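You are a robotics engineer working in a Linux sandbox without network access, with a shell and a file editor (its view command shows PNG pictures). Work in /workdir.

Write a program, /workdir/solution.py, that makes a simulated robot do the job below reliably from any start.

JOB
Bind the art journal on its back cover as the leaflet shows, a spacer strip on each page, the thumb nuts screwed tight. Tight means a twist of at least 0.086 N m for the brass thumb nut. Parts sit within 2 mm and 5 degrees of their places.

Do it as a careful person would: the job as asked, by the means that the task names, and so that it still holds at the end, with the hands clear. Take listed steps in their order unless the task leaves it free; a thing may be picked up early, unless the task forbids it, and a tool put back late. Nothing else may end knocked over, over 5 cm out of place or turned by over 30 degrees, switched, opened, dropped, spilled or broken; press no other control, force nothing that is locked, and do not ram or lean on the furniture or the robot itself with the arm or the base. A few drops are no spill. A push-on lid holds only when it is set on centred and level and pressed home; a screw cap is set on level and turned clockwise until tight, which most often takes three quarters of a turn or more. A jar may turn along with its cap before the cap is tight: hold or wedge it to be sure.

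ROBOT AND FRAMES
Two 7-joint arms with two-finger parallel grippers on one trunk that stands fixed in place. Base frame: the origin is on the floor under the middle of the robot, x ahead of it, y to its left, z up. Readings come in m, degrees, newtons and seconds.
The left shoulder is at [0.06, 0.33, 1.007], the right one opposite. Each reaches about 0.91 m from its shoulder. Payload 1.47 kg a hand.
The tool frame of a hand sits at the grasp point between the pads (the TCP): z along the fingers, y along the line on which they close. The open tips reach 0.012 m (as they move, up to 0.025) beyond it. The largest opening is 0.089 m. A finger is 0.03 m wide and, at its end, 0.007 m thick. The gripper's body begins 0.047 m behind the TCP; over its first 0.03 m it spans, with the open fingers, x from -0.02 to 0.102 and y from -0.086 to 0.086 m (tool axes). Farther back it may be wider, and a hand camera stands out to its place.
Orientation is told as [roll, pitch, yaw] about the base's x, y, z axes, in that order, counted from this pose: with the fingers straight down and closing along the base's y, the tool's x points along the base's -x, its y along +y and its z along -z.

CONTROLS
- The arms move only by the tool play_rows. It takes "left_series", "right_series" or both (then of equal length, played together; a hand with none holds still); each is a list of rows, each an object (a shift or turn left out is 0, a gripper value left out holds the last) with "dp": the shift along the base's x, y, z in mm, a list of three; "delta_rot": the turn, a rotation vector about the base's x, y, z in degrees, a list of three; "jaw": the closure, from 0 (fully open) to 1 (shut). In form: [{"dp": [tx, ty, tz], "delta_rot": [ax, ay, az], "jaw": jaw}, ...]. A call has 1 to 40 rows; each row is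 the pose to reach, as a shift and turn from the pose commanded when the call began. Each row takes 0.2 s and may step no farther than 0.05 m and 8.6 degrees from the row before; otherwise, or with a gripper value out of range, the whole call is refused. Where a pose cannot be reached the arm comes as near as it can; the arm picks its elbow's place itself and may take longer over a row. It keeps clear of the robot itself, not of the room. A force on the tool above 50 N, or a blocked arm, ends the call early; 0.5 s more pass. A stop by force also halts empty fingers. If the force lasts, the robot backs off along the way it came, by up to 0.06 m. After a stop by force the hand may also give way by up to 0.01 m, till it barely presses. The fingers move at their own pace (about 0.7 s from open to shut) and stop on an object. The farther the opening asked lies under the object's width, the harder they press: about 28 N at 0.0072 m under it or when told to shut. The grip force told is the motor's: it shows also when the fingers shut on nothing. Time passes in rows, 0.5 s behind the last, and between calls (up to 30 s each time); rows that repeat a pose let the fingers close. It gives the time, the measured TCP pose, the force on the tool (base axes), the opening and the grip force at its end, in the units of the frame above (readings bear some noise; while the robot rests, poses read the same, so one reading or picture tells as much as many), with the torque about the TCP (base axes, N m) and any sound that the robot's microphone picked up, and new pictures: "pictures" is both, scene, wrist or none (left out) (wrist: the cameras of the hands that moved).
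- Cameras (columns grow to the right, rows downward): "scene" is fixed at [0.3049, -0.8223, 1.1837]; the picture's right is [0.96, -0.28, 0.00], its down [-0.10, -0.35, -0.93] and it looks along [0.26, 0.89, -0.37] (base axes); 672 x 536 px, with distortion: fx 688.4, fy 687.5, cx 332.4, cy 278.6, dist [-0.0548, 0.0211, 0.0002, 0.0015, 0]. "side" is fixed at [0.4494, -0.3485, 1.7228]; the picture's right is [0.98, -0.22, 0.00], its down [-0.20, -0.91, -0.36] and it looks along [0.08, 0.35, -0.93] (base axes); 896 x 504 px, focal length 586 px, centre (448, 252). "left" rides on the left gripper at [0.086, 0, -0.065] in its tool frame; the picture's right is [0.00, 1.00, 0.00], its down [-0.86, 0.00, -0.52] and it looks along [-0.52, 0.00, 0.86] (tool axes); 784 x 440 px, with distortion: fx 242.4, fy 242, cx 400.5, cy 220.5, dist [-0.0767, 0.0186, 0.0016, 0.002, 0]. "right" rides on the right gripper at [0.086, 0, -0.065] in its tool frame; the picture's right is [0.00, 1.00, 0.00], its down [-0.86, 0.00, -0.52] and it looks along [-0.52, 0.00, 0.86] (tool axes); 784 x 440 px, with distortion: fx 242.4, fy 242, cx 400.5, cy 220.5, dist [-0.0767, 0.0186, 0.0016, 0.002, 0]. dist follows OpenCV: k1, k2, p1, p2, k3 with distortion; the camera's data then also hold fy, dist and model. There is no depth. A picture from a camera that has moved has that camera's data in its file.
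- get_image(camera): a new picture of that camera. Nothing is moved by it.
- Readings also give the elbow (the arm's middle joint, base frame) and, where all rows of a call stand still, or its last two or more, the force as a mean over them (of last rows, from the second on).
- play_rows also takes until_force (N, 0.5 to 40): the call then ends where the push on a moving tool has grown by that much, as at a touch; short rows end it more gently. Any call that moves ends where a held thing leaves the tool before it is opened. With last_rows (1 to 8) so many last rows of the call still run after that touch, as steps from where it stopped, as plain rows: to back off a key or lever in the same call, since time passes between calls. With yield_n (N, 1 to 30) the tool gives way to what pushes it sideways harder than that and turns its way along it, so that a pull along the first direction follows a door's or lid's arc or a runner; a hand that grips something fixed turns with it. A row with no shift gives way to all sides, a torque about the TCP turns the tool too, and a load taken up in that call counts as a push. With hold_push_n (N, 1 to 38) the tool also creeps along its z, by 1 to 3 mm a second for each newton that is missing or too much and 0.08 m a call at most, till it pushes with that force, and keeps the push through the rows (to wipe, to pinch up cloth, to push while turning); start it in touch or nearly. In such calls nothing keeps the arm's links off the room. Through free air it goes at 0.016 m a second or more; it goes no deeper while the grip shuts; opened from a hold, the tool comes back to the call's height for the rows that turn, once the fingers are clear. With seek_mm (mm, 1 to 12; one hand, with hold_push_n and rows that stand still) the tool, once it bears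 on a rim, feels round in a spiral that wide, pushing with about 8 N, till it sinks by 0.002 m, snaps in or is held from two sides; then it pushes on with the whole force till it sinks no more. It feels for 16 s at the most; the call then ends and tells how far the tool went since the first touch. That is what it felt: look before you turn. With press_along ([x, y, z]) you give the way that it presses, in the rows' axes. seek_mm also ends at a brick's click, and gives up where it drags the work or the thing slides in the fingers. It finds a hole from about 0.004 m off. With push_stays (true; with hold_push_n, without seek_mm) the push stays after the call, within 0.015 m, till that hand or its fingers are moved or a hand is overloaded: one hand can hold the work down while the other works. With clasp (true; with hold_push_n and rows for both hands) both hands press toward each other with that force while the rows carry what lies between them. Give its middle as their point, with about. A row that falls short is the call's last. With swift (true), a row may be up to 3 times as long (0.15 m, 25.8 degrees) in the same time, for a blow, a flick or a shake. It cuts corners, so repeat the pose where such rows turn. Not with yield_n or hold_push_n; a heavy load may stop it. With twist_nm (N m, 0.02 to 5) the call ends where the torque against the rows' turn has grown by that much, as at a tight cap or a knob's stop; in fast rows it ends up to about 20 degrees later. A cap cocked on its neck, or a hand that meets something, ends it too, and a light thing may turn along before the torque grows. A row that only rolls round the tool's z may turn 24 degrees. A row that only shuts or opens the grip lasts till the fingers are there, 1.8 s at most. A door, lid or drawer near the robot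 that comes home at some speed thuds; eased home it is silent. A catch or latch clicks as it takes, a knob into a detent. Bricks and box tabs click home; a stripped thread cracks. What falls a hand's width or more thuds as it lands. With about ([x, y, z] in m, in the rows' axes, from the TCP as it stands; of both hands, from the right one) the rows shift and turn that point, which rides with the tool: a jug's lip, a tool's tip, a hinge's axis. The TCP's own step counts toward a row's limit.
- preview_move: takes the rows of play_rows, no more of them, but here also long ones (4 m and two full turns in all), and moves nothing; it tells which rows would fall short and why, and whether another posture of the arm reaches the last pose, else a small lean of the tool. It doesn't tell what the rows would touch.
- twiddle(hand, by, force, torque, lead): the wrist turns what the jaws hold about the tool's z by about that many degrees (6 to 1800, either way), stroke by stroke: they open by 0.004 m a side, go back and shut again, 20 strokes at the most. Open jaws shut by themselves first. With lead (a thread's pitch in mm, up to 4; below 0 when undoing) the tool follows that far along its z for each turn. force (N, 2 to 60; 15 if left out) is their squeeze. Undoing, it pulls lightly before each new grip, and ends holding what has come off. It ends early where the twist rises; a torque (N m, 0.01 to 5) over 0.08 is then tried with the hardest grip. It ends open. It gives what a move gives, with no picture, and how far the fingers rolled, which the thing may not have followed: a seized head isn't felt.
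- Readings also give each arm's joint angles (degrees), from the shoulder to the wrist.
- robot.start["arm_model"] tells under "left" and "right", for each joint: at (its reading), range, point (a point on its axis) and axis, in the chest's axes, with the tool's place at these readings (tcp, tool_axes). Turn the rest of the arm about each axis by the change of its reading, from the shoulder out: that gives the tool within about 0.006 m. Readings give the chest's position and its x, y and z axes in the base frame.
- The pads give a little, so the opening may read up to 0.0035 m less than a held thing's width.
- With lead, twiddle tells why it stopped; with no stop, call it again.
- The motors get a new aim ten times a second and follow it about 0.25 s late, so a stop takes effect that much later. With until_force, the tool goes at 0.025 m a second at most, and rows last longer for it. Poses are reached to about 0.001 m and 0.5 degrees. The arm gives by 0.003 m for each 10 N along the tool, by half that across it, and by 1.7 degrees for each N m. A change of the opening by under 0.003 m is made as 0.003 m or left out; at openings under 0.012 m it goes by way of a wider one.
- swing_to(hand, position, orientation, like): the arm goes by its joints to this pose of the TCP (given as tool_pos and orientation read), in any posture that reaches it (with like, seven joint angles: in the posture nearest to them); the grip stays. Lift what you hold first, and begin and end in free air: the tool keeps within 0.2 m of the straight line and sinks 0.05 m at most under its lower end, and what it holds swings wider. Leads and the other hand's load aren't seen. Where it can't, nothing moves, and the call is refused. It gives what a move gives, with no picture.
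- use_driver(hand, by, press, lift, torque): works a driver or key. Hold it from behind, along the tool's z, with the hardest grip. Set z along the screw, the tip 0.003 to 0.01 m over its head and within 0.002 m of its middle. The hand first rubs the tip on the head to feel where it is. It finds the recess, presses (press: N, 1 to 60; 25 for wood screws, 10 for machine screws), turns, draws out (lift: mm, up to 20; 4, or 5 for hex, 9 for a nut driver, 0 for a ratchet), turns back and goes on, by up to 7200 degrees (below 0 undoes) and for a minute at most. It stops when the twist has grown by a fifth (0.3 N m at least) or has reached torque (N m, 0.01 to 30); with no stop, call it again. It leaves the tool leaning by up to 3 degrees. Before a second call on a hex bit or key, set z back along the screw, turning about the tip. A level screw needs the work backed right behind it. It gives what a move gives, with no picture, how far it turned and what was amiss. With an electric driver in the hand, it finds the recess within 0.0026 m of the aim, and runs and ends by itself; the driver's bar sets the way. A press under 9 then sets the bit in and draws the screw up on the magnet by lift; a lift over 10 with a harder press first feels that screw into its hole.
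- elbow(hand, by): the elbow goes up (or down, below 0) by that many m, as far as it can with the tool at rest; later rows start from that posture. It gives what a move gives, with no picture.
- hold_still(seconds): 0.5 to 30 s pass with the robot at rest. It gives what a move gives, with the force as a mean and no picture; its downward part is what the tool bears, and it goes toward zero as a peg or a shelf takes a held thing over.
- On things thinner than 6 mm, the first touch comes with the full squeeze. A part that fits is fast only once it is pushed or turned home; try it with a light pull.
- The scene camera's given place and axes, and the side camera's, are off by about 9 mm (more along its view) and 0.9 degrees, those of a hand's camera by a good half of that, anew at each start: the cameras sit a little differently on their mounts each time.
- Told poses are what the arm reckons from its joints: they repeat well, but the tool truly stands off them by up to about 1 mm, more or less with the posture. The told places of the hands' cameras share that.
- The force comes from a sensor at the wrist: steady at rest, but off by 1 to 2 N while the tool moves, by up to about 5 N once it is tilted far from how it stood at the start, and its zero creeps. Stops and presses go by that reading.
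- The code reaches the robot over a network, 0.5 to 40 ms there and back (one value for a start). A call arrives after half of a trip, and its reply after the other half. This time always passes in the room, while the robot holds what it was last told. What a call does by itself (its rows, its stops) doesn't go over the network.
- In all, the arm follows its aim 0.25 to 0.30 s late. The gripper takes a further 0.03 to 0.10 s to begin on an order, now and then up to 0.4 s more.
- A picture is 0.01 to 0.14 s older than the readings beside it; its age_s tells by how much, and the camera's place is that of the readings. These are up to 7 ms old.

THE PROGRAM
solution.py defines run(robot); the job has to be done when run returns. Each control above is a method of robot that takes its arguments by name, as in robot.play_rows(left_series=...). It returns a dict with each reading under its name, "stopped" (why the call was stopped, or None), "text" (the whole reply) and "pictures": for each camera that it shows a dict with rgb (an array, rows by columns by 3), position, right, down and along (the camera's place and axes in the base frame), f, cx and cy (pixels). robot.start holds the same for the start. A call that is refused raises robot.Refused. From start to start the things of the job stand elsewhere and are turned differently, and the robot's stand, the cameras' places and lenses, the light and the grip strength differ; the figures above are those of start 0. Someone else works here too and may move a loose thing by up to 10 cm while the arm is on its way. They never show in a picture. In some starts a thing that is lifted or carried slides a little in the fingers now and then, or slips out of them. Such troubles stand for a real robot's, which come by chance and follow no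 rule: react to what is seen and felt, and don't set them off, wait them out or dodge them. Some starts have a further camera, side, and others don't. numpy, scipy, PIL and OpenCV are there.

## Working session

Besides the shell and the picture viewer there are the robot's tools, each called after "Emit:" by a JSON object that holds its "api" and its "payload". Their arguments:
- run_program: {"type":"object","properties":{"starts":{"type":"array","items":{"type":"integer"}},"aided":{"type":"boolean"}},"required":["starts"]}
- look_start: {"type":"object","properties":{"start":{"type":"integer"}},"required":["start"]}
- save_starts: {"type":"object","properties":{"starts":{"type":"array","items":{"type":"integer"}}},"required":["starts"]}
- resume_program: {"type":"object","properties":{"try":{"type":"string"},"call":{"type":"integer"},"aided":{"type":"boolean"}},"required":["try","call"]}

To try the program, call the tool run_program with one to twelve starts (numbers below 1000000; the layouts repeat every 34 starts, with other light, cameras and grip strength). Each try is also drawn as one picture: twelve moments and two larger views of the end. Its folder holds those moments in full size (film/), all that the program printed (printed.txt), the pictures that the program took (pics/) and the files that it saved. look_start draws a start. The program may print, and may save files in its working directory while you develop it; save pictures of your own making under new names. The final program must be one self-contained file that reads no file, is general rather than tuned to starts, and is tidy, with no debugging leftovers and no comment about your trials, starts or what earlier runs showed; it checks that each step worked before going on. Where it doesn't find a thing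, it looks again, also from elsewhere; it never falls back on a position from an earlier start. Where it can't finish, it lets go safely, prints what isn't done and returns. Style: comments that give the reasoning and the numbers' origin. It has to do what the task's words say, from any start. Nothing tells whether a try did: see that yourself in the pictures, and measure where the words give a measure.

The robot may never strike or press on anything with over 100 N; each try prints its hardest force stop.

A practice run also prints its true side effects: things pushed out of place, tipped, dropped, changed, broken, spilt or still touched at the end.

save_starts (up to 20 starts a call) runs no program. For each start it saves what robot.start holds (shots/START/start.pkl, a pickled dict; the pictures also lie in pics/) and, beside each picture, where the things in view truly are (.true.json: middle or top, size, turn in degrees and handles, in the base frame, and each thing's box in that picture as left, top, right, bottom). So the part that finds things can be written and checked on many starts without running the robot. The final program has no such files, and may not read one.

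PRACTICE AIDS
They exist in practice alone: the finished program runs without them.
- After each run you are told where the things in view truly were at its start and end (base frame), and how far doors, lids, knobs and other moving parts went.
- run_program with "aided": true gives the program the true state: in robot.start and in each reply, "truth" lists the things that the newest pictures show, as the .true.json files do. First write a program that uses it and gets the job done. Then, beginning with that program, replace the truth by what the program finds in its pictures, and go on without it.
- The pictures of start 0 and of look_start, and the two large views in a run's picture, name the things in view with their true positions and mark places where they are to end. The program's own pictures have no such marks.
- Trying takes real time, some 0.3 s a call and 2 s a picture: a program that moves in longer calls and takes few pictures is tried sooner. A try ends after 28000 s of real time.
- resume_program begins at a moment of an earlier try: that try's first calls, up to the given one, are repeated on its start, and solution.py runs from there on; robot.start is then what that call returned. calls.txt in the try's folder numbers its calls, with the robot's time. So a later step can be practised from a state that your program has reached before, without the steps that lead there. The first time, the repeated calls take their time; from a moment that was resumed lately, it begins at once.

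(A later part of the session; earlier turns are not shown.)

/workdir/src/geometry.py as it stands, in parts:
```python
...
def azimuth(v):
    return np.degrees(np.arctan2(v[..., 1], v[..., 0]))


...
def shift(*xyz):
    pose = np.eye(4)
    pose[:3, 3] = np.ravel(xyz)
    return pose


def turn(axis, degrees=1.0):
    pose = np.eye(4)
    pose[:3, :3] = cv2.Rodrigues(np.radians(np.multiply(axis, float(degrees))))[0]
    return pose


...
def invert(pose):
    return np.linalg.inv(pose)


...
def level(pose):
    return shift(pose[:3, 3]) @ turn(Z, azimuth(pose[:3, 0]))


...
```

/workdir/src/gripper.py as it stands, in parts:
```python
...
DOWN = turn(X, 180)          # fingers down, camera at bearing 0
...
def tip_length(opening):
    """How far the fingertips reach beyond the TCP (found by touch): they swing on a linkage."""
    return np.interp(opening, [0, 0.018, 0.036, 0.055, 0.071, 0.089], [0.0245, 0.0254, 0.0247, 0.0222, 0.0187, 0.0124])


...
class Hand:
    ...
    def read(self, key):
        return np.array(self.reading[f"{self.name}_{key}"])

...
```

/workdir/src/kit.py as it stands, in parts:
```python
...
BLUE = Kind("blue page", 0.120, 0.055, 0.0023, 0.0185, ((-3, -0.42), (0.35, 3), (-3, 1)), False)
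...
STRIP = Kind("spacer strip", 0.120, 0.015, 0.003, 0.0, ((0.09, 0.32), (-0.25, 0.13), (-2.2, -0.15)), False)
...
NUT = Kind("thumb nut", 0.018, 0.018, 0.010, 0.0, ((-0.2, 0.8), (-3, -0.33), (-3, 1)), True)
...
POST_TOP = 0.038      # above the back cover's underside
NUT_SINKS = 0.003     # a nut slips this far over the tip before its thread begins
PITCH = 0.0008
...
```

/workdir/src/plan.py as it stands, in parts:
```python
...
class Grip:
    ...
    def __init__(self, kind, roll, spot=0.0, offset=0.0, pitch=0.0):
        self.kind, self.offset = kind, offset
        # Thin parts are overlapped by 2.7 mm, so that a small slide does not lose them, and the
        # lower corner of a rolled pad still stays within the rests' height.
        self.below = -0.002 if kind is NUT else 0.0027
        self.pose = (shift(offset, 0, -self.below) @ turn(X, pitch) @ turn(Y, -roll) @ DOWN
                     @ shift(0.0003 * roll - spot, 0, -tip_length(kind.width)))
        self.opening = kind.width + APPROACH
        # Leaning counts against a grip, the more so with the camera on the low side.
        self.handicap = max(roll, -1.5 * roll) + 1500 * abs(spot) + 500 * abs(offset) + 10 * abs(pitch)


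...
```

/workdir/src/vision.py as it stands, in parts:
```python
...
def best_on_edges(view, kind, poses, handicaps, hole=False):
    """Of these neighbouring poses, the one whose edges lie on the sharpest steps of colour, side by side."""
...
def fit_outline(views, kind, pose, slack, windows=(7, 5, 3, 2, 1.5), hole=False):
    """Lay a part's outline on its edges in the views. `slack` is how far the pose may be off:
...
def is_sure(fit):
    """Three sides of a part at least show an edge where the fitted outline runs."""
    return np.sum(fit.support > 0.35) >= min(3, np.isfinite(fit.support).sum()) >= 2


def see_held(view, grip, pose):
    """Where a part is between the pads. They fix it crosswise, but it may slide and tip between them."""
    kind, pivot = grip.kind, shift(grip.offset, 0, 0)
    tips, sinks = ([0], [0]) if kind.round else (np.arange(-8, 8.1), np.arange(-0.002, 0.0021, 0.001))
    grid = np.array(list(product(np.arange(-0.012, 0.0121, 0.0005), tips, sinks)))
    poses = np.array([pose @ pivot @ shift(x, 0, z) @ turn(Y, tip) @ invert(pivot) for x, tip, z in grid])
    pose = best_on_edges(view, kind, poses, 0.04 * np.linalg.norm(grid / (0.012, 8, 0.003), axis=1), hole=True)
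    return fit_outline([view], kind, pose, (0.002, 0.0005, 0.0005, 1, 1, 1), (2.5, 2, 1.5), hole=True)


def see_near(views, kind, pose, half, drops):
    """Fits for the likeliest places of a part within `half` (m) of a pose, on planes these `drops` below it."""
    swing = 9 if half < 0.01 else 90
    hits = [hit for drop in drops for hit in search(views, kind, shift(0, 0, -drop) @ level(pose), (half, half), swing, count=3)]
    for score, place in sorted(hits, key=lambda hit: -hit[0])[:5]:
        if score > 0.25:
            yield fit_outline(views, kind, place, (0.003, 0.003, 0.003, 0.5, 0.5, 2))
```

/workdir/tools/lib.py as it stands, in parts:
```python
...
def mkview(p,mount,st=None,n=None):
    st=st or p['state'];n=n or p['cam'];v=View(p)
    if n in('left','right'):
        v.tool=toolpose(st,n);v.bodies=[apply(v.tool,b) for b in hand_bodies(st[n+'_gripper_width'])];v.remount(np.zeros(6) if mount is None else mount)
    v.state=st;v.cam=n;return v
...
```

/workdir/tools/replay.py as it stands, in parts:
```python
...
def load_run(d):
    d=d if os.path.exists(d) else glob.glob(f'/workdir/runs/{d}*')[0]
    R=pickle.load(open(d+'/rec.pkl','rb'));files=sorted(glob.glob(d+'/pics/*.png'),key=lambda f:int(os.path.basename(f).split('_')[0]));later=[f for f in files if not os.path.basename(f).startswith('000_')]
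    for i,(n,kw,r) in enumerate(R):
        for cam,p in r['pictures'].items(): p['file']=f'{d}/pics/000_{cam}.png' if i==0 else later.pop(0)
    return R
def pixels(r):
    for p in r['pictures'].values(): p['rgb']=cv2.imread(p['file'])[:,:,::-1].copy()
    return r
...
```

```bash
cd /workdir && cat tools/x1.py; cat tools/replay.py; cat tools/lib.py | head -60; cat tools/pics.py; cat /tmp/t2.py; cat /tmp/mock.py | head -70
```

```text
def _run(robot):
    job=Job(robot);hand=job.hands[1]
    T=robot.start['truth'];g=[t for t in T if t['name']=='pink page'][0];B=np.array([g['centre'][0]+.022,g['centre'][1]-.236,.757])
    mode=int(round((B[1]+.125)/.05))%2
    below=.0055
    def at(x,y,z,yaw=0): return hand_pose(B+[x,y,z-below+tip_length(.055)],-90+yaw)
    hand.move(at(-.106,.236,.07),.069);hand.look();hand.move(at(-.106,.236,.02));hand.move(at(-.106,.236,0),step=.003,until_force=5);hand.set_jaws(0)
    hand.rise(.06,step=.015);hand.move(at(.0005,0,.06));hand.look()
    for m in SECOND_TRIES:
        hand.move(at(.0005+m[0],m[1],.041),step=.01);hand.move(at(.0005+m[0],m[1],.033),step=.001,until_force=3)
        if hand.measured[2,3]<at(0,0,.0355)[2,3]: break
    c=np.array([.0005+m[0],m[1]])
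    for trial in range(18):
        off=c+(0 if trial<6 else .0008)*np.array([np.cos(trial*2.1+.5),np.sin(trial*2.1+.5)])
        hand.move(at(*off,.032),step=.004)
        t0=hand.reading['time'];how=trial%2
        if how==0:
            n=36;rows=[]
            for i in range(1,n+1):
                r=.0003+.0011*i/n;a=i*2*np.pi/7
                rows.append(at(off[0]+r*np.cos(a),off[1]+r*np.sin(a),.0305-.0035*i/n,.35*np.sin(i*1.45)))
            st=hand.play(rows,until_force=8)
        else:
            st=hand.play([hand.aim]*2,hold_push_n=3,seek_mm=2) if False else None
            hand.move(at(*off,.026),step=.001,until_force=4)
            if hand.measured[2,3]>at(0,0,.028)[2,3]:
                z0=hand.aim;rows=[]
                for i in range(1,25):
                    r=.0004+.001*i/24;a=i*2*np.pi/7
                    rows.append(shift(r*np.cos(a),r*np.sin(a),-.0005-.0008*i/24)@z0@turn(Z,.35*np.sin(i*1.45)))
                st=hand.play(rows,until_force=8)
            else: st='direct'
        hand.move(at(*off,.022),step=.002,until_force=5)
        _log('TRIAL',trial,how,_f(off),'OK' if hand.measured[2,3]<at(0,0,.025)[2,3] else 'FAIL',(st or '')[:18],'dt %.1f'%(hand.reading['time']-t0))
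        if trial%6==5:
            hand.look();_log([(t['name'],t['centre'],t['tilt'],t['foot_top_z']) for t in _TRUTH[0] if t['name'] in('blue page','back cover')])
"""usage: replay.py RUNDIR [own]  : run src (or the run's own solution) against the recorded replies"""
import pickle,glob,sys,os,cv2
def load_run(d):
    d=d if os.path.exists(d) else glob.glob(f'/workdir/runs/{d}*')[0]
    R=pickle.load(open(d+'/rec.pkl','rb'));files=sorted(glob.glob(d+'/pics/*.png'),key=lambda f:int(os.path.basename(f).split('_')[0]));later=[f for f in files if not os.path.basename(f).startswith('000_')]
    for i,(n,kw,r) in enumerate(R):
        for cam,p in r['pictures'].items(): p['file']=f'{d}/pics/000_{cam}.png' if i==0 else later.pop(0)
    return R
def pixels(r):
    for p in r['pictures'].values(): p['rgb']=cv2.imread(p['file'])[:,:,::-1].copy()
    return r
class Done(BaseException): pass
class Fake:
    class Refused(Exception): pass
    def __init__(s,R): s.R=R;s.i=0;s.start=pixels(R[0][2])
    def __getattr__(s,name):
        def call(**kw):
            s.i+=1
            if s.i>=len(s.R) or s.R[s.i][0]!=name: raise Done(f'diverged at {s.i}: {name}')
            return pixels(s.R[s.i][2])
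        return call
if __name__=='__main__':
    R=load_run(sys.argv[1]);_REPLAY=True
    exec(open('/workdir/tools/lib.py').read());exec(open('/workdir/tools/devtail.py').read())
    try: run(Fake(R))
    except Done as e: print(e)
import pickle,sys,time,glob,os,json
for f in ('head','geometry','kit','gripper','camera','vision','survey','room','plan','job'):
    if os.path.exists(f'/workdir/src/{f}.py'): exec(compile(open(f'/workdir/src/{f}.py').read(),f'/workdir/src/{f}.py','exec'))
np.set_printoptions(suppress=True,linewidth=200,precision=3)
STARTS=[0,5,8,11,17,19,22,23,29,31]
KINDS={'blue page':BLUE,'yellow page':YELLOW,'green page':GREEN,'pink page':PINK,'spacer strip':STRIP,'front cover':FRONT,'back cover':BACK,'cream washer':WASHER,'brass thumb nut':NUT}
def load(s):
    L=pickle.load(open(f'/workdir/runs/008_start{s}/log.pkl','rb'))
    return L[0],L[1:]
def toolpose(st,n):
    T=shift(st[n+'_tool_pos']);T[:3,:3]=Rot.from_euler('xyz',st[n+'_orientation'],degrees=True).as_matrix()@np.diag([-1.,1,-1]);return T
def mkview(p,mount,st=None,n=None):
    st=st or p['state'];n=n or p['cam'];v=View(p)
    if n in('left','right'):
        v.tool=toolpose(st,n);v.bodies=[apply(v.tool,b) for b in hand_bodies(st[n+'_gripper_width'])];v.remount(np.zeros(6) if mount is None else mount)
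    v.state=st;v.cam=n;return v
def mounts(): return pickle.load(open('/workdir/view/mounts.pkl','rb'))
def views(s,n=None):
    info,P=load(s);M=mounts()
    return info,[mkview(p,M[s,p['cam']][0]) for p in P if not n or p['cam']==n]
def truth(s):
    th={}
    for f in glob.glob(f'/workdir/shots/{s%34}/pics/*.true.json'):
        for t in json.load(open(f))['things']: th[(t['name'],tuple(t['centre']))]=t
    return list(th.values())
def tpose(t): return shift(*t['centre'][:2],t['foot_top_z'][0])@turn(Z,t['yaw'])
def draw(v,items,scale=2,pad=25,gamma=.7):
    im=cv2.resize((255*(v.rgb[:,:,::-1]/255.)**gamma).astype(np.uint8),None,fx=scale,fy=scale,interpolation=cv2.INTER_CUBIC);allp=[]
    for kind,pose,col in items:
        uv=(v.project(apply(pose,edges_of(kind,pose,v,kind is WASHER)[0]))+.5)*scale-.5;allp.append(uv)
        for q in uv[::1 if not kind.round else 2].round().astype(int):
            if 0<=q[0]<im.shape[1] and 0<=q[1]<im.shape[0]: im[q[1],q[0]]=col;im[q[1],max(q[0]-1,0)]=col
    if pad is None: return im
    uv=np.vstack(allp);a=np.maximum(uv.min(0)-pad*scale,0).astype(int);b=(uv.max(0)+pad*scale).astype(int)
    return im[a[1]:b[1],a[0]:b[0]]
def sheet(ims,cols,out='/workdir/view/m.png'):
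    ims=[i if i.ndim==3 else cv2.cvtColor(i,cv2.COLOR_GRAY2BGR) for i in ims]
    h=max(i.shape[0] for i in ims)+2;w=max(i.shape[1] for i in ims)+2;M=np.zeros(((len(ims)+cols-1)//cols*h,cols*w,3),np.uint8)
    for k,i in enumerate(ims): M[k//cols*h:k//cols*h+i.shape[0],k%cols*w:k%cols*w+i.shape[1]]=i
    cv2.imwrite(out,M)
"""pics.py RUN:N RUN:N ... [-c x0,y0,x1,y1] [-s scale] [-k cols]  -> view/m.png ; N = 'pic N' of the log"""
import sys,glob,os,cv2,numpy as np
a=sys.argv[1:];o={'-c':'200,40,600,380','-s':'1.2','-k':'2'};items=[]
while a:
    x=a.pop(0)
    if x in o: o[x]=a.pop(0)
    else: items.append(x)
x0,y0,x1,y1=map(int,o['-c'].split(','));ims=[]
for it in items:
    r,ns=it.split(':');d=glob.glob(f'/workdir/runs/{r.replace("s","_start")}')[0]
    F=[f for f in sorted(glob.glob(d+'/pics/*.png'),key=lambda f:int(os.path.basename(f).split('_')[0])) if not os.path.basename(f).startswith('000_')]
    for n in ns.split(','):
        im=cv2.imread(F[int(n)-1])[y0:y1,x0:x1];im=(255*(im/255.)**.75).astype(np.uint8)
        im=cv2.resize(im,None,fx=float(o['-s']),fy=float(o['-s']),interpolation=cv2.INTER_CUBIC);cv2.putText(im,f'{r}:{n}',(3,12),0,.45,(255,255,255));ims.append(im)
k=int(o['-k']);ims+=[ims[0]*0]*(-len(ims)%k)
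cv2.imwrite('/workdir/view/m.png',np.vstack([np.hstack(ims[i:i+k]) for i in range(0,len(ims),k)]))
exec(open('/workdir/tools/lib.py').read())
sys.path.insert(0,'/workdir/tools');from lay import layout
class Rb: pass
info,V=views(0);M=mounts();b0=shift(info['B']-[0,0,.003]);spots=np.vstack([M[0,n][1] for n in('left','right')])
R0=Room(V,b0,find_leaflet(spots,b0));L0=invert(b0)@R0.leaflet
def world(s):
    B,nuts,g=layout(s);rb=Rb();rb.start=pickle.load(open(f'/workdir/shots/{s}/start.pkl','rb'))
    hands=[Hand(rb,'right'),Hand(rb,'left')]
    import copy;R=copy.copy(R0);R.bench=shift(*B,.757);R.leaflet=R.bench@L0
    P=lambda k,x,y,z=0:Part(k,R.bench@shift(x/1e3,y/1e3,z)@turn(Z,-90))
    parts=[P(BACK,0,0),P(BLUE,-106,236),P(STRIP,-76,76),P(YELLOW,-22,-236),P(STRIP,-76,-76),P(GREEN,62,236),P(STRIP,-120,76),P(PINK,-22,236),P(STRIP,-120,-76),P(FRONT,62,-236),P(WASHER,-106,-205),P(WASHER,-106,-265)]+[Part(NUT,tpose(n)) for n in nuts]
    return hands,R,parts
if __name__=='__main__':
  for s in map(int,sys.argv[1:]):
    hands,R,parts=world(s);near=hands[1];z=.003;out=[];t0=time.time()
    for i,p in enumerate(parts[1:]):
        x=0 if not p.kind.round else POSTS[i%2]
        seat=parts[0].pose@shift(x,BACK.spine-p.kind.spine,z)
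        g=choose_grasp(hands,R,parts,p,seat,near)
        if g is None: out.append(p.kind.name[:3]+':NONE')
        else:
            near=g.hand;pose,raised=settle(R,R.heights(parts,p,.002),p,g.grip,g.facing)
            roll=np.degrees(np.arcsin(g.grip.pose[2,0]))
            out.append('%s:%s r%d'%(p.kind.name[:3],g.hand.name[0],round(roll))+(' o%d'%round(g.grip.offset*1e3) if abs(g.grip.offset)>1e-4 else '')+(' b%d>%d h%d'%(bearing_and_lean(pose)[0],bearing_and_lean(g.seat@turn(Z,g.facing)@g.grip.pose)[0],g.grip.handicap) if p.kind is NUT else '')+(' UP%.1f'%(raised*1e3) if raised>0 else ''))
        p.pose=seat
        if not p.kind.round or i==10: z+=p.kind.thick
    print(s,'|'.join(out),round(time.time()-t0))
exec(open('/workdir/tools/lib.py').read());_REPLAY=True
exec(open('/workdir/tools/devtail.py').read())
info,P=load(0);M=mounts();_,V=views(0)
class Mock:
    class Refused(Exception): pass
    def __init__(s):
        s.start=pickle.load(open('/workdir/shots/0/start.pkl','rb'));s.r={k:v for k,v in s.start.items() if k!='pictures'};s.T={n:toolpose(s.r,n) for n in('left','right')};s.w=0
    def play_rows(s,**kw):
        n='left' if 'left_series' in kw else 'right';T0=s.T[n];prev=T0
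        assert 1<=len(kw[n+'_series'])<=40
        for row in kw[n+'_series']:
            T=turn(row['delta_rot'])@T0;T[:3,3]=T0[:3,3]+np.array(row['dp'])/1000
            assert distance(T,prev)<.05 and np.linalg.norm(turn_between(prev,T))<8.6,(distance(T,prev),turn_between(prev,T))
            prev=T
            if 'jaw' in row: s.r[n+'_gripper_width']=max((1-row['jaw'])*.089,s.w if row['jaw']==1 else 0)
        s.T[n]=T;s.r[n+'_tool_pos']=T[:3,3];s.r[n+'_orientation']=Rot.from_matrix((T@TOLD_ZERO)[:3,:3]).as_euler('xyz',degrees=True);s.r['text']=''
        s.r['stopped']='twist' if 'twist_nm' in kw and np.random.rand()<.7 else None
        return dict(s.r)
    def hold_still(s,**kw): return dict(s.r)
    def get_image(s,camera): return {'pictures':{camera:s.start['pictures'][camera]}}
m=Mock()
Job.look_round_real=Job.look_round
def lr(self,hand,*a):
    Job.look_round_real(self,hand,*a);return [mkview(p,None) for p in P if p['cam']==hand.name]
Job.look_round=lr
def loc(self,part,views): m.w=part.kind.width
Job.locate=loc;Job.see_book=lambda s:None
see_held=lambda v,g,p:Fit(p,0,0,0,0)
Job.check_seated=lambda s,p:s.travel(s.hand.aim,WIDEST)
run(m)
```

```bash
cd /workdir && grep -v "^    fit" runs/011_start6/log.txt | sed -n '1,22p;118,175p' | cut -c1-170; ls runs/011_start6; cat runs/011_start6/printed.txt | head
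```

```text
  #1 t3 l n12  (542.2 160.8 833.5) F(0.1 0.5 0.7) Tz-0.01 w68.9  
  #3 pic 1 left
  #4 t5 l n2  (541.6 161.3 789.3) F(0.4 0.2 0.0) Tz-0.01 w68.9  
  #5 t7 l n6 until=5 (542.2 161.2 773.9) F(0.3 0.3 -0.1) Tz0.00 w68.9  
  #6 t8 l n2  (542.0 161.3 773.7) F(0.1 0.2 -0.1) Tz0.00 w54.9  
EVENT grip blue 0.0549
  #7 t10 l n5  (542.0 161.0 833.9) F(0.2 0.0 -0.7) Tz0.00 w54.9  
  #8 t12 l n7  (648.1 -75.1 834.6) F(0.4 0.4 0.5) Tz-0.02 w54.9  
  #10 pic 2 left
EVENT held blue true (0.5 -0.9 -3.9) 1
  #11 t15 l n7  (541.5 160.4 833.9) F(0.4 0.2 -0.1) Tz0.03 w54.9  
  #13 pic 3 left
EVENT held blue true (0.1 -1.1 -3.6) 0
  #14 t18 l n3  (541.6 161.2 785.3) F(-0.1 0.2 -0.1) Tz-0.01 w54.9  
  #15 t20 l n4 until=3 (542.0 160.7 777.4) F(-0.1 0.2 0.3) Tz0.00 w54.9 STOP stopped in row 4 (left hand): the force on the tool changed by as much as w 
  #16 t21 l n2  (542.0 160.8 777.4) F(0.1 0.5 -0.2) Tz0.00 w67.1  
  #17 t22 l n2  (541.3 161.2 836.9) F(-0.2 0.7 -0.1) Tz0.00 w67.1  
  #18 t23 l n5  (572.2 1.3 836.8) F(0.5 0.3 0.4) Tz0.00 w29.1  
  #20 pic 4 left
  #21 t25 l n2  (572.1 1.0 791.7) F(0.5 0.3 0.4) Tz0.00 w29.1  
  #22 t27 l n5 until=5 (572.5 0.9 776.8) F(0.3 0.0 -0.2) Tz-0.01 w29.1  
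  #23 t28 l n2  (572.4 0.8 776.8) F(0.2 0.2 -0.2) Tz0.00 w14.8  
  #118 t142 r n5 until=3 (542.6 -279.7 777.0) F(0.1 0.0 0.2) Tz0.01 w18.7  
  #119 t143 r n2  (542.5 -279.8 776.8) F(-0.1 -0.3 0.3) Tz0.00 w30.4  
  #120 t144 r n2  (541.7 -280.3 836.2) F(0.4 0.2 0.3) Tz0.00 w30.4  
  #121 t145 r n2  (542.4 -339.3 841.4) F(0.0 0.0 -0.1) Tz0.00 w33.5  
  #123 pic 22 right
  #124 t147 r n2  (542.2 -340.4 796.6) F(0.0 -0.3 0.1) Tz0.01 w33.5  
  #125 t149 r n6 until=5 (542.3 -339.6 781.8) F(-0.2 -0.2 0.0) Tz0.00 w33.5  
  #126 t150 r n2  (542.3 -339.8 781.9) F(0.0 -0.2 0.2) Tz0.00 w18.7  
EVENT grip washer 0.0187
  #127 t152 r n5  (542.0 -339.8 841.7) F(-0.1 -0.2 0.2) Tz0.01 w18.7  
  #128 t154 r n8  (645.6 -83.1 841.2) F(0.2 -0.3 0.1) Tz0.01 w0.0 STOP stopped in row 8 (right hand): the held thing left the tool; the commanded  
  #130 pic 23 right
EVENT slip washer stopped in row 8 (righ (-2.2 -7.8 59.5) ('(-28.0 -72.0 0.0)', 47, -144.0)
  #131 t156 r n2  (645.8 -82.9 840.9) F(0.0 -0.2 0.2) Tz0.01 w88.9  
  #133 pic 24 right
  #134 pic 25 scene
END cpu 6 wall 216
calls.txt
film
film.png
log.txt
pics
printed.txt
rec.pkl
solution.py
```

```bash
cd /workdir && cat tools/lay.py; python3 tools/lay.py | cut -c1-170
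```

```text
import json,glob,pickle,sys,numpy as np
def layout(i):
    th={}
    for f in glob.glob(f'shots/{i}/pics/*.true.json'):
        for t in json.load(open(f))['things']:
            th[(t['name'],tuple(t['centre']))]=t
    g=[t for t in th.values() if t['name']=='pink page'][0]
    B=np.array(g['centre'][:2])+[0.022,-0.236]
    nuts=[t for t in th.values() if 'nut' in t['name']]
    return B,nuts,g
if __name__=='__main__':
  for i in range(34):
    B,nuts,g=layout(i)
    s=pickle.load(open(f'shots/{i}/start.pkl','rb'))
    d=lambda p,sy:np.hypot(p[0]-0.06,p[1]-sy)
    print(i,B.round(3),g['yaw'],g['foot_top_z'][0],'L/R to back %.3f %.3f'%(d(B,.33),d(B,-.33)),'posts',[round(min(d(B+[.02,y],.33),d(B+[.02,y],-.33)),3).item() for y in(.045,-.045)],'nuts',[(((np.array(n['centre'][:2])-B)*1000).round().astype(int).tolist(),n['foot_top_z'][0],round(min(d(n['centre'],.33),d(n['centre'],-.33)),2).item()) for n in nuts],round(s['pictures']['left']['f']),s['pictures']['left']['rgb'].shape[:2],round(s['left_joint angles'][6]),round(s['right_joint angles'][6]))
0 [ 0.648 -0.025] -90.0 0.757 L/R to back 0.687 0.662 posts [0.682, 0.661] nuts [([69, 13], 0.749, 0.73), ([-76, -301], 0.749, 0.51)] 242 (440, 784) -152 -138
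1 [0.648 0.025] -90.0 0.757 L/R to back 0.662 0.687 posts [0.661, 0.682] nuts [([54, 51], 0.749, 0.69), ([60, -53], 0.749, 0.71)] 242 (440, 784) -154 -139
2 [0.648 0.025] -90.0 0.757 L/R to back 0.662 0.687 posts [0.661, 0.682] nuts [([38, 114], 0.749, 0.65), ([151, -277], 0.74, 0.74)] 242 (440, 784) -156 -139
3 [0.648 0.025] -90.0 0.757 L/R to back 0.662 0.687 posts [0.661, 0.682] nuts [([59, 30], 0.749, 0.7), ([50, -114], 0.749, 0.68)] 242 (440, 784) -145 -141
4 [0.648 0.025] -90.0 0.757 L/R to back 0.662 0.687 posts [0.661, 0.682] nuts [([54, -30], 0.749, 0.72), ([50, 95], 0.749, 0.67)] 242 (440, 784) -152 -140
5 [ 0.698 -0.125] -90.0 0.757 L/R to back 0.784 0.670 posts [0.704, 0.677] nuts [([-151, -29], 0.74, 0.52), ([71, -22], 0.749, 0.73)] 242 (440, 784) -152 158
6 [ 0.648 -0.075] -90.0 0.757 L/R to back 0.714 0.641 posts [0.678, 0.643] nuts [([58, -68], 0.749, 0.67), ([50, -115], 0.749, 0.65)] 242 (440, 784) -151 -139
7 [ 0.648 -0.125] -90.0 0.757 L/R to back 0.743 0.623 posts [0.657, 0.629] nuts [([35, 131], 0.749, 0.7), ([-6, -88], 0.749, 0.59)] 242 (440, 784) -149 -139
8 [0.698 0.025] -90.0 0.757 L/R to back 0.707 0.730 posts [0.708, 0.727] nuts [([-153, -116], 0.74, 0.54), ([-108, -306], 0.749, 0.53)] 242 (440, 784) -156 -141
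9 [ 0.698 -0.075] -90.0 0.757 L/R to back 0.756 0.687 posts [0.723, 0.691] nuts [([67, -72], 0.749, 0.73), ([-24, 110], 0.749, 0.68)] 242 (440, 784) -154 -140
10 [ 0.698 -0.025] -90.0 0.757 L/R to back 0.730 0.707 posts [0.727, 0.708] nuts [([10, 91], 0.749, 0.7), ([-8, 123], 0.749, 0.67)] 242 (440, 784) -140 -138
11 [0.748 0.025] -90.0 0.757 L/R to back 0.753 0.774 posts [0.754, 0.773] nuts [([-121, -172], 0.749, 0.6), ([-44, 121], 0.749, 0.67)] 242 (440, 784) -156 -150
12 [ 0.698 -0.025] -90.0 0.757 L/R to back 0.730 0.707 posts [0.727, 0.708] nuts [([-34, 102], 0.749, 0.65), ([34, 107], 0.749, 0.72)] 242 (440, 784) -154 -150
13 [ 0.648 -0.025] -90.0 0.757 L/R to back 0.687 0.662 posts [0.682, 0.661] nuts [([-43, 88], 0.749, 0.61), ([28, -104], 0.749, 0.65)] 242 (440, 784) -154 -140
14 [0.648 0.075] -90.0 0.757 L/R to back 0.641 0.714 posts [0.643, 0.678] nuts [([56, 40], 0.749, 0.68), ([26, 106], 0.749, 0.63)] 242 (440, 784) -144 -146
15 [0.648 0.025] -90.0 0.757 L/R to back 0.662 0.687 posts [0.661, 0.682] nuts [([72, 22], 0.749, 0.72), ([60, -136], 0.749, 0.68)] 242 (440, 784) -149 -140
16 [0.698 0.025] -90.0 0.757 L/R to back 0.707 0.730 posts [0.708, 0.727] nuts [([36, -94], 0.749, 0.72), ([-113, -335], 0.74, 0.53)] 242 (440, 784) -155 -140
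17 [ 0.698 -0.075] -90.0 0.757 L/R to back 0.756 0.687 posts [0.723, 0.691] nuts [([-26, -88], 0.749, 0.63), ([140, -275], 0.74, 0.78)] 242 (440, 784) -142 -135
18 [ 0.698 -0.075] -90.0 0.757 L/R to back 0.756 0.687 posts [0.723, 0.691] nuts [([-28, 88], 0.749, 0.69), ([-123, -333], 0.74, 0.52)] 242 (440, 784) -150 -139
19 [ 0.698 -0.075] -90.0 0.757 L/R to back 0.756 0.687 posts [0.723, 0.691] nuts [([58, 70], 0.749, 0.77), ([66, 17], 0.749, 0.75)] 242 (440, 784) -152 -140
20 [0.698 0.025] -90.0 0.757 L/R to back 0.707 0.730 posts [0.708, 0.727] nuts [([62, -23], 0.749, 0.77), ([32, 102], 0.749, 0.7)] 242 (440, 784) -149 -141
21 [ 0.648 -0.025] -90.0 0.757 L/R to back 0.687 0.662 posts [0.682, 0.661] nuts [([20, 94], 0.749, 0.66), ([73, 41], 0.749, 0.73)] 242 (440, 784) -155 -139
22 [0.648 0.075] -90.0 0.757 L/R to back 0.641 0.714 posts [0.643, 0.678] nuts [([-37, 109], 0.749, 0.57), ([75, -85], 0.749, 0.74)] 242 (440, 784) -154 -153
23 [ 0.748 -0.125] -90.0 0.757 L/R to back 0.825 0.718 posts [0.751, 0.726] nuts [([-4, -124], 0.749, 0.69), ([-42, 142], 0.749, 0.72)] 242 (440, 784) -139 -139
24 [0.698 0.075] -90.0 0.757 L/R to back 0.687 0.756 posts [0.691, 0.723] nuts [([6, 149], 0.749, 0.65), ([-123, -158], 0.749, 0.57)] 242 (440, 784) -157 -142
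25 [0.698 0.025] -90.0 0.757 L/R to back 0.707 0.730 posts [0.708, 0.727] nuts [([53, -2], 0.749, 0.76), ([-98, -307], 0.749, 0.54)] 242 (440, 784) -139 -142
26 [ 0.648 -0.075] -90.0 0.757 L/R to back 0.714 0.641 posts [0.678, 0.643] nuts [([63, -106], 0.749, 0.67), ([-125, -340], 0.74, 0.47)] 242 (440, 784) -147 -139
27 [0.648 0.075] -90.0 0.757 L/R to back 0.641 0.714 posts [0.643, 0.678] nuts [([59, -143], 0.749, 0.7), ([54, -34], 0.749, 0.7)] 242 (440, 784) -152 -149
28 [0.648 0.025] -90.0 0.757 L/R to back 0.662 0.687 posts [0.661, 0.682] nuts [([72, 11], 0.749, 0.72), ([148, -286], 0.74, 0.74)] 242 (440, 784) -152 -139
29 [ 0.698 -0.025] -90.0 0.757 L/R to back 0.730 0.707 posts [0.727, 0.708] nuts [([131, 284], 0.74, 0.77), ([64, 6], 0.749, 0.77)] 242 (440, 784) -152 -139
30 [ 0.648 -0.075] -90.0 0.757 L/R to back 0.714 0.641 posts [0.678, 0.643] nuts [([-41, -96], 0.749, 0.57), ([-34, 106], 0.749, 0.63)] 242 (440, 784) -152 -139
31 [ 0.648 -0.125] -90.0 0.757 L/R to back 0.743 0.623 posts [0.657, 0.629] nuts [([180, 268], 0.74, 0.79), ([32, -125], 0.749, 0.63)] 242 (440, 784) -142 -138
32 [0.648 0.025] -90.0 0.757 L/R to back 0.662 0.687 posts [0.661, 0.682] nuts [([69, 75], 0.749, 0.7), ([45, -130], 0.749, 0.67)] 242 (440, 784) -136 -151
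33 [ 0.698 -0.025] -90.0 0.757 L/R to back 0.730 0.707 posts [0.727, 0.708] nuts [([22, -151], 0.749, 0.68), ([-152, -158], 0.74, 0.51)] 242 (440, 784) -145 -140
```

```bash
cd /workdir
python3 tools/pics.py 009s22:14,15,16,17 -c 150,0,650,400 -s 1.3 -k 2; grep -n "fit\|pic\|==" runs/009_start22/log.txt | sed -n '28,75p' | cut -c1-200
```

```text
45:  #40 pic 13 left
46:    fit back cover 1 (647.8 75.7 756.5) yaw -90.0 tip (-0.2 -0.0) sup (0.56 0.78 0.63 1.00) b-0.03  TRUE (648 75) z (757 795) yaw -90.0 tilt 0
49:  #44 pic 14 left
50:    fit blue page 1 (541.8 311.8 757.6) yaw -90.0 tip (0.1 -0.0) sup (0.97 0.98 0.86 0.97) b0.02  TRUE (542 311) z (757 762) yaw -90.0 tilt 0
52:  #47 pic 15 left
53:    fit blue page 2 (541.8 311.7 758.1) yaw -89.9 tip (0.0 0.0) sup (0.85 0.96 0.87 0.96) b-0.04  TRUE (542 311) z (757 762) yaw -90.0 tilt 0
58:  #53 pic 16 left
59:    fit blue page 1 (648.3 75.1 817.9) yaw -89.8 tip (0.2 -0.5) sup (0.92 0.99 0.85 0.93) b-0.00  TRUE (648 74) z (816 823) yaw -90.0 tilt 1
69:  #63 pic 17 left
70:    fit blue page 1 (648.2 75.3 762.2) yaw -90.3 tip (1.2 0.0) sup (0.95 0.83 0.81 0.78) b0.07  TRUE (648 75) z (760 765) yaw -90.0 tilt 0
71:== spacer strip (528.2 151.8 756.6) yaw -89.9 tip (0.0 0.0) left roll 0 pitch 0 off 0 h0 facing 0 cpu 10 wall 122
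73:  #66 pic 18 left
74:    fit blue page 1 (648.2 75.7 761.0) yaw -90.2 tip (0.5 -0.1) sup (0.99 0.77 0.81 0.95) b0.05  TRUE (648 75) z (760 765) yaw -90.0 tilt 0
77:  #70 pic 19 left
78:    fit spacer strip 1 (528.0 150.9 758.1) yaw -90.1 tip (-0.2 -0.0) sup (0.95 0.58 1.00 0.95) b-0.05  TRUE (528 151) z (757 760) yaw -90.0 tilt 0
80:  #73 pic 20 left
81:    fit spacer strip 2 (528.0 150.9 757.9) yaw -90.0 tip (-0.1 -0.0) sup (0.85 0.47 1.00 0.98) b-0.04  TRUE (528 151) z (757 760) yaw -90.0 tilt 0
86:  #79 pic 21 left
87:    fit spacer strip 1 (665.6 76.5 815.1) yaw -90.3 tip (0.1 -0.3) sup (0.70 0.73 0.66 0.98) b0.01  TRUE (666 76) z (814 818) yaw -90.0 tilt 0
95:  #87 pic 22 left
96:    fit spacer strip 1 (667.0 76.0 765.2) yaw -90.0 tip (1.2 0.3) sup (0.87 0.69 0.60 0.98) b0.05  TRUE (667 76) z (762 765) yaw -90.0 tilt 0
97:== yellow page (626.4 -160.8 758.9) yaw -90.1 tip (0.0 0.0) right roll 4 pitch 0 off 0 h4 facing -180 cpu 11 wall 159
101:  #92 pic 23 right
102:    fit spacer strip 1 (667.4 75.6 762.5) yaw -90.2 tip (0.1 0.0) sup (0.37 0.66 0.97 0.97) b-0.07  TRUE (667 76) z (762 765) yaw -90.0 tilt 0
105:  #96 pic 24 right
106:    fit yellow page 1 (626.4 -161.9 757.4) yaw -90.0 tip (-0.3 -0.0) sup (0.97 1.00 0.98 1.00) b0.03  TRUE (626 -161) z (757 762) yaw -90.0 tilt 0
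108:  #99 pic 25 right
109:    fit yellow page 2 (626.4 -161.9 757.3) yaw -90.0 tip (-0.2 -0.0) sup (0.97 1.00 0.95 1.00) b0.02  TRUE (626 -161) z (757 762) yaw -90.0 tilt 0
114:  #105 pic 26 right
115:    fit yellow page 1 (649.1 76.1 819.6) yaw 90.0 tip (0.0 -0.2) sup (0.72 1.00 0.80 0.98) b-0.01  TRUE (649 77) z (819 825) yaw -90.0 tilt 0
125:  #115 pic 27 right
126:    fit yellow page 1 (651.0 75.7 771.7) yaw -89.4 tip (-3.3 0.6) sup (0.14 0.96 0.33 0.41) b0.03  TRUE (649 76) z (768 796) yaw -90.0 tilt 23
127:== spacer strip (528.9 -1.3 757.9) yaw -90.1 tip (0.0 0.0) left roll 0 pitch 0 off 0 h0 facing 0 cpu 12 wall 213
131:  #120 pic 28 left
132:    fit yellow page 1 (650.2 82.1 765.8) yaw -90.0 tip (-0.2 0.0) sup (0.15 0.89 0.19 0.95) b-0.01  TRUE (649 76) z (768 796) yaw -90.0 tilt 23
134:== spacer strip (572.2 152.2 755.2) yaw -89.9 tip (0.0 0.0) left roll 0 pitch 0 off 0 h0 facing 0 cpu 12 wall 222
136:  #123 pic 29 left
137:    fit yellow page 1 (650.3 81.3 765.9) yaw -90.0 tip (-0.3 0.0) sup (0.22 0.89 0.15 0.94) b-0.00  TRUE (649 76) z (768 796) yaw -90.0 tilt 23
139:== spacer strip (572.2 152.2 755.2) yaw -89.9 tip (0.0 0.0) left roll 0 pitch 0 off 0 h0 facing 0 cpu 12 wall 225
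141:  #126 pic 30 left
142:    fit yellow page 1 (650.3 81.4 765.9) yaw -90.0 tip (-0.3 0.0) sup (0.18 0.93 0.19 0.93) b-0.00  TRUE (649 76) z (768 796) yaw -90.0 tilt 23
144:== spacer strip (572.2 152.2 755.2) yaw -89.9 tip (0.0 0.0) left roll 0 pitch 0 off 0 h0 facing 0 cpu 12 wall 228
146:  #129 pic 31 left
147:    fit yellow page 1 (650.6 80.8 766.3) yaw -90.1 tip (-0.3 0.0) sup (0.13 0.99 0.20 0.89) b0.00  TRUE (649 76) z (768 796) yaw -90.0 tilt 23
```

View /workdir/view/m.png

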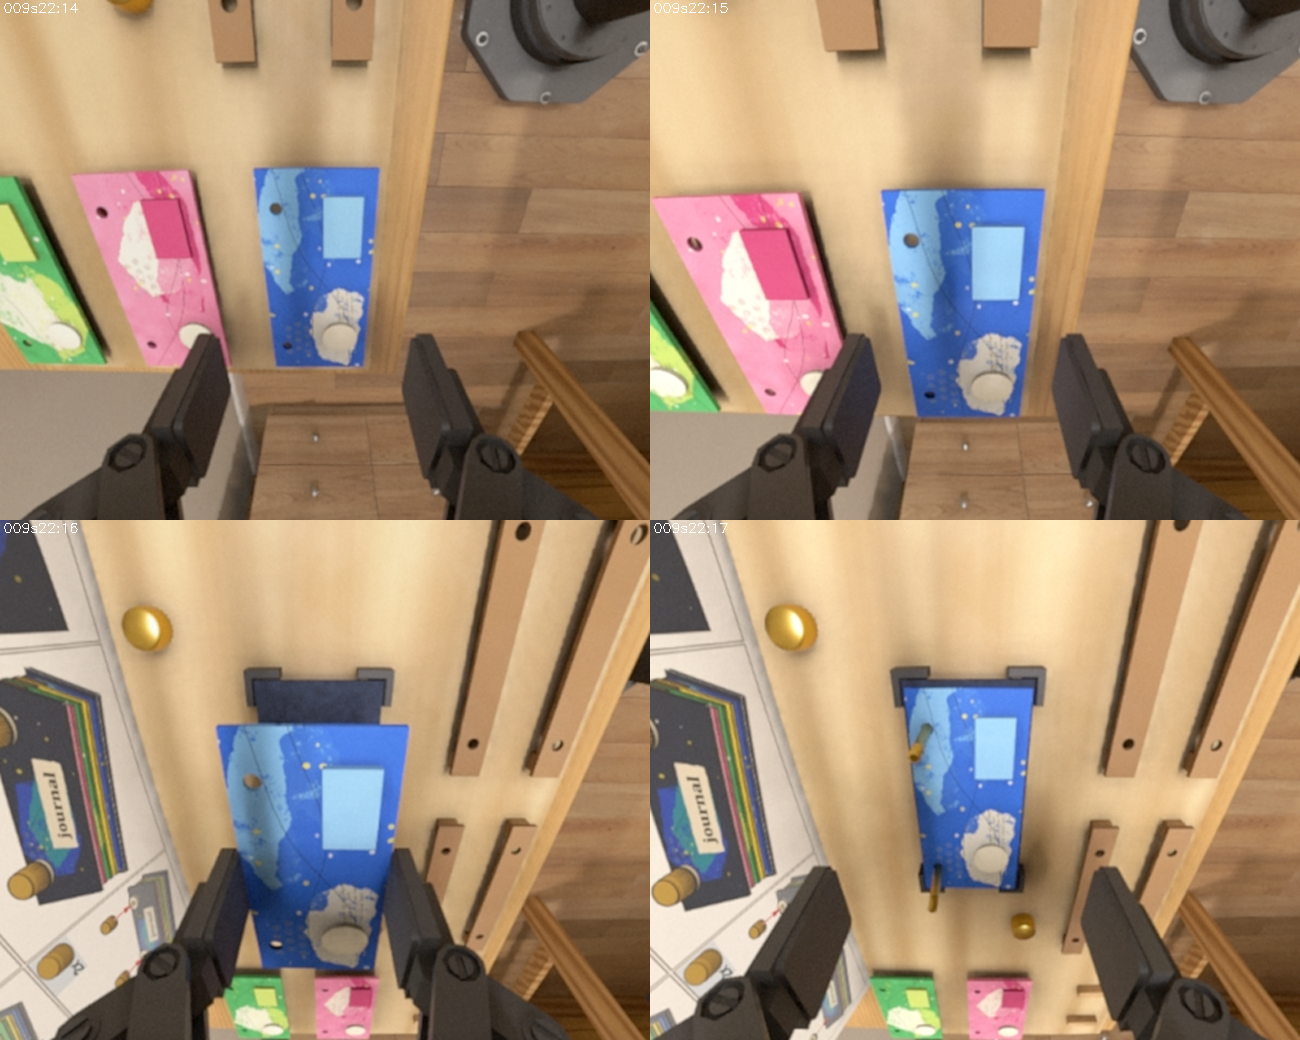

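```bash
cd /workdir && python3 - <<'E'
import re
def sub(f,a,b):
    s=open(f).read(); assert s.count(a)==1,(f,a,s.count(a)); open(f,'w').write(s.replace(a,b))
sub('src/kit.py',"NUT_SINKS = 0.003 ","SHOULDER = 0.0295     # here the thin threaded tip ends in a flat step\nNUT_SINKS = 0.003 ")
sub('src/plan.py','''        # Thin parts are overlapped by 2.7 mm, so that a small slide does not lose them, and the
        # lower corner of a rolled pad still stays within the rests' height.
        self.below = -0.002 if kind is NUT else 0.0027
        self.pose = (shift(offset, 0, -self.below) @ turn(X, pitch) @ turn(Y, -roll) @ DOWN
                     @ shift(0.0003 * roll - spot, 0, -tip_length(kind.width)))
''','''        self.roll = roll
        spot -= 0.0003 * roll   # of a rolled pad, the low end does the holding
        # The pads' lowest corner goes 7.8 mm under the part's top: a slide of 4 mm does not lose it
        # then, and the rests leave that much room. A rolled pad overlaps less, so it gets 1 mm more.
        corner = (0.015 + np.sign(roll) * spot) * abs(np.sin(np.radians(roll)))
        self.below = -0.002 if kind is NUT else 0.0078 - kind.thick + min(0.00004 * abs(roll), 0.001) - corner
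        self.pose = (shift(offset, 0, -self.below) @ turn(X, pitch) @ turn(Y, -roll) @ DOWN
                     @ shift(-spot, 0, -tip_length(kind.width)))
''')
sub('src/vision.py',"np.sum(fit.support > 0.35)","np.sum(fit.support > 0.45)")
s=open('src/vision.py').read()
a=s.index('def see_held');b=s.index('def see_near')
s=s[:a]+'''def see_held(view, grip, pose):
    """Where a part is between the pads. They fix it crosswise, but it may slide and tip between them."""
    kind, pivot = grip.kind, shift(grip.offset, 0, 0)
    grid = np.array(list(product(np.arange(-0.012, 0.0121, 0.0005), [0] if kind.round else np.arange(-8, 8.1),
                                 np.arange(-0.006, 0.0061, 0.001))))
    poses = np.array([pose @ pivot @ shift(x, 0, z) @ turn(Y, tip) @ invert(pivot) for x, tip, z in grid])
    # One view can hardly tell along from down for a small part; of the two, down is the likelier slide.
    pose = best_on_edges(view, kind, poses, 0.04 * np.linalg.norm(grid / (0.004, 8, 0.008), axis=1), hole=True)
    return fit_outline([view], kind, pose, (0.0007, 0.0005, 0.001, 1, 1, 1), (2.5, 2, 1.5), hole=True)


def see_stacked(view, kind, pose, slack):
    """Where a sheet lies on the book, if within 3 mm sideways and `slack` in height of the pose."""
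    aside = np.arange(-0.003, 0.0031, 0.0005)
    grid = np.array(list(product(aside, aside, np.linspace(-slack, slack, 5), (-1, 0, 1))))
    poses = np.array([pose @ shift(x, y, z) @ turn(Z, yaw) for x, y, z, yaw in grid])
    pose = best_on_edges(view, kind, poses, 0.02 * np.linalg.norm(grid / (0.003, 0.003, slack, 2), axis=1))
    return fit_outline([view], kind, pose, (0.001, 0.001, slack / 2, 0.7, 0.3, 1), (2.5, 2, 1.5))


'''+s[b:]
open('src/vision.py','w').write(s)
E
cat > /tmp/t3.py <<'E'
exec(open('/workdir/tools/lib.py').read());sys.path.insert(0,'/workdir/tools')
from replay import load_run,pixels
import re
def runviews(run):
    R=load_run(run);d=glob.glob(f'/workdir/runs/{run}')[0];out=[];st=None
    for n,kw,r in R[1:]:
        if n=='get_image': out.append((kw['camera'],st,r))
        else: st=r
    M={}
    ms=re.findall(r"mount \('\((.*?)\)'",open(d+'/log.txt').read())
    for h,m in zip(('right','left'),ms): M[h]=np.array([float(x) for x in m.split()])/1000
    def get(i):
        cam,st,r=out[i-1];v=mkview(pixels(r)['pictures'][cam],M[cam],st,cam);v.truth=r.get('truth');return v
    return get
def f(v,k=1000,d=1): return '('+' '.join('%.*f'%(d,x*k) for x in np.ravel(v))+')'
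def pz(p): return f(p[:3,3])+' yaw %.1f tip %s'%(azimuth(p[:3,0]),f(np.degrees(np.arcsin(p[2,:2])),1))
E
cat > /tmp/t4.py <<'E'
exec(open('/tmp/t3.py').read())
for run,B,pics in (('009_start22',(.648,.075),(22,23)),('009_start0',(.648,-.025),(22,23)),('009_start5',(.698,-.125),())):
    g=runviews(run)
    for i in pics:
        v=g(i);print(run,i,v.cam,[(t['name'],t['centre'],t['foot_top_z']) for t in v.truth if np.hypot(*(np.array(t['centre'][:2])-B))<.03])
        for e in ((0,0,0),(.002,.001,.001),(-.002,-.002,0)):
            P=shift(*B,.760)@shift(e)@turn(Z,-90);t=time.time()
            a=see_stacked(v,BLUE,P,.002);print('  page',pz(a.pose),f(a.support,1,2),'%.1fs'%(time.time()-t))
            b=see_stacked(v,STRIP,level(a.pose)@shift(0,.0185,.0023),.001);print('  strip',pz(b.pose),f(b.support,1,2))
E
python3 /tmp/t4.py
```

```text
009_start22 22 left [('blue page', [0.648, 0.076, 0.763], [0.76, 0.765]), ('spacer strip', [0.667, 0.076, 0.764], [0.762, 0.765]), ('back cover', [0.648, 0.075, 0.776], [0.757, 0.795]), ('binding board', [0.626, 0.075, 0.75], [0.74, 0.76])]
  page (647.6 76.2 760.8) yaw -90.2 tip (0.1 -0.2) (0.81 0.52 0.62 0.94) 0.3s
  strip (667.1 76.7 763.2) yaw -90.0 tip (0.0 0.1) (0.88 0.64 0.60 0.98)
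  page (647.7 76.2 760.8) yaw -90.2 tip (0.1 -0.2) (0.81 0.52 0.62 0.94) 0.2s
  strip (667.1 76.7 763.2) yaw -90.0 tip (0.0 0.1) (0.88 0.64 0.60 0.98)
  page (647.6 76.2 760.8) yaw -90.2 tip (0.1 -0.2) (0.81 0.52 0.62 0.94) 0.2s
  strip (667.1 76.7 763.2) yaw -90.0 tip (0.0 0.1) (0.88 0.64 0.60 0.98)
009_start22 23 right [('blue page', [0.648, 0.076, 0.763], [0.76, 0.765]), ('spacer strip', [0.667, 0.076, 0.764], [0.762, 0.765]), ('back cover', [0.648, 0.075, 0.776], [0.757, 0.795]), ('binding board', [0.626, 0.075, 0.75], [0.74, 0.76])]
  page (648.7 75.3 760.8) yaw -90.5 tip (-0.2 0.0) (0.73 0.22 0.77 0.56) 0.2s
  strip (667.4 75.8 763.3) yaw -90.2 tip (-0.1 0.1) (0.39 0.66 0.97 0.97)
  page (648.7 75.3 760.8) yaw -90.5 tip (-0.2 0.0) (0.73 0.22 0.77 0.56) 0.2s
  strip (667.4 75.8 763.3) yaw -90.2 tip (-0.1 0.1) (0.39 0.66 0.97 0.97)
  page (648.7 75.3 760.8) yaw -90.5 tip (-0.2 0.0) (0.73 0.22 0.77 0.56) 0.2s
  strip (667.4 75.8 763.3) yaw -90.2 tip (-0.1 0.1) (0.39 0.66 0.97 0.97)
009_start0 22 left [('blue page', [0.647, -0.025, 0.763], [0.76, 0.765]), ('spacer strip', [0.666, -0.025, 0.764], [0.762, 0.765]), ('back cover', [0.648, -0.025, 0.776], [0.757, 0.795]), ('binding board', [0.626, -0.025, 0.75], [0.74, 0.76])]
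  page (646.9 -25.7 761.4) yaw -90.0 tip (-0.1 0.0) (0.86 0.58 0.62 0.97) 0.2s
  strip (666.2 -25.1 765.0) yaw -89.9 tip (-0.1 0.1) (0.91 0.83 0.39 0.99)
  page (647.0 -25.8 761.7) yaw -90.0 tip (-0.0 0.1) (0.86 0.59 0.62 0.97) 0.2s
  strip (666.2 -25.1 764.8) yaw -89.9 tip (-0.1 0.1) (0.91 0.83 0.39 0.99)
  page (646.9 -25.7 761.4) yaw -90.0 tip (-0.1 0.0) (0.86 0.58 0.62 0.97) 0.2s
  strip (666.2 -25.1 765.0) yaw -89.9 tip (-0.1 0.1) (0.91 0.83 0.39 0.99)
009_start0 23 right [('blue page', [0.647, -0.025, 0.763], [0.76, 0.765]), ('spacer strip', [0.666, -0.025, 0.764], [0.762, 0.765]), ('back cover', [0.648, -0.025, 0.776], [0.757, 0.795]), ('binding board', [0.626, -0.025, 0.75], [0.74, 0.76])]
  page (646.9 -25.8 760.2) yaw -89.8 tip (-0.1 0.1) (0.73 0.58 0.82 0.98) 0.2s
  strip (666.2 -25.3 763.0) yaw -89.9 tip (-0.0 0.0) (0.71 0.97 0.99 1.00)
  page (646.9 -25.8 760.2) yaw -89.8 tip (-0.1 0.1) (0.73 0.58 0.82 0.98) 0.2s
  strip (666.2 -25.3 763.0) yaw -89.9 tip (-0.0 0.0) (0.71 0.97 0.99 1.00)
  page (646.9 -25.8 760.2) yaw -89.8 tip (-0.1 0.1) (0.73 0.58 0.82 0.98) 0.2s
  strip (666.2 -25.3 763.0) yaw -89.9 tip (-0.0 0.0) (0.71 0.97 0.99 1.00)
```

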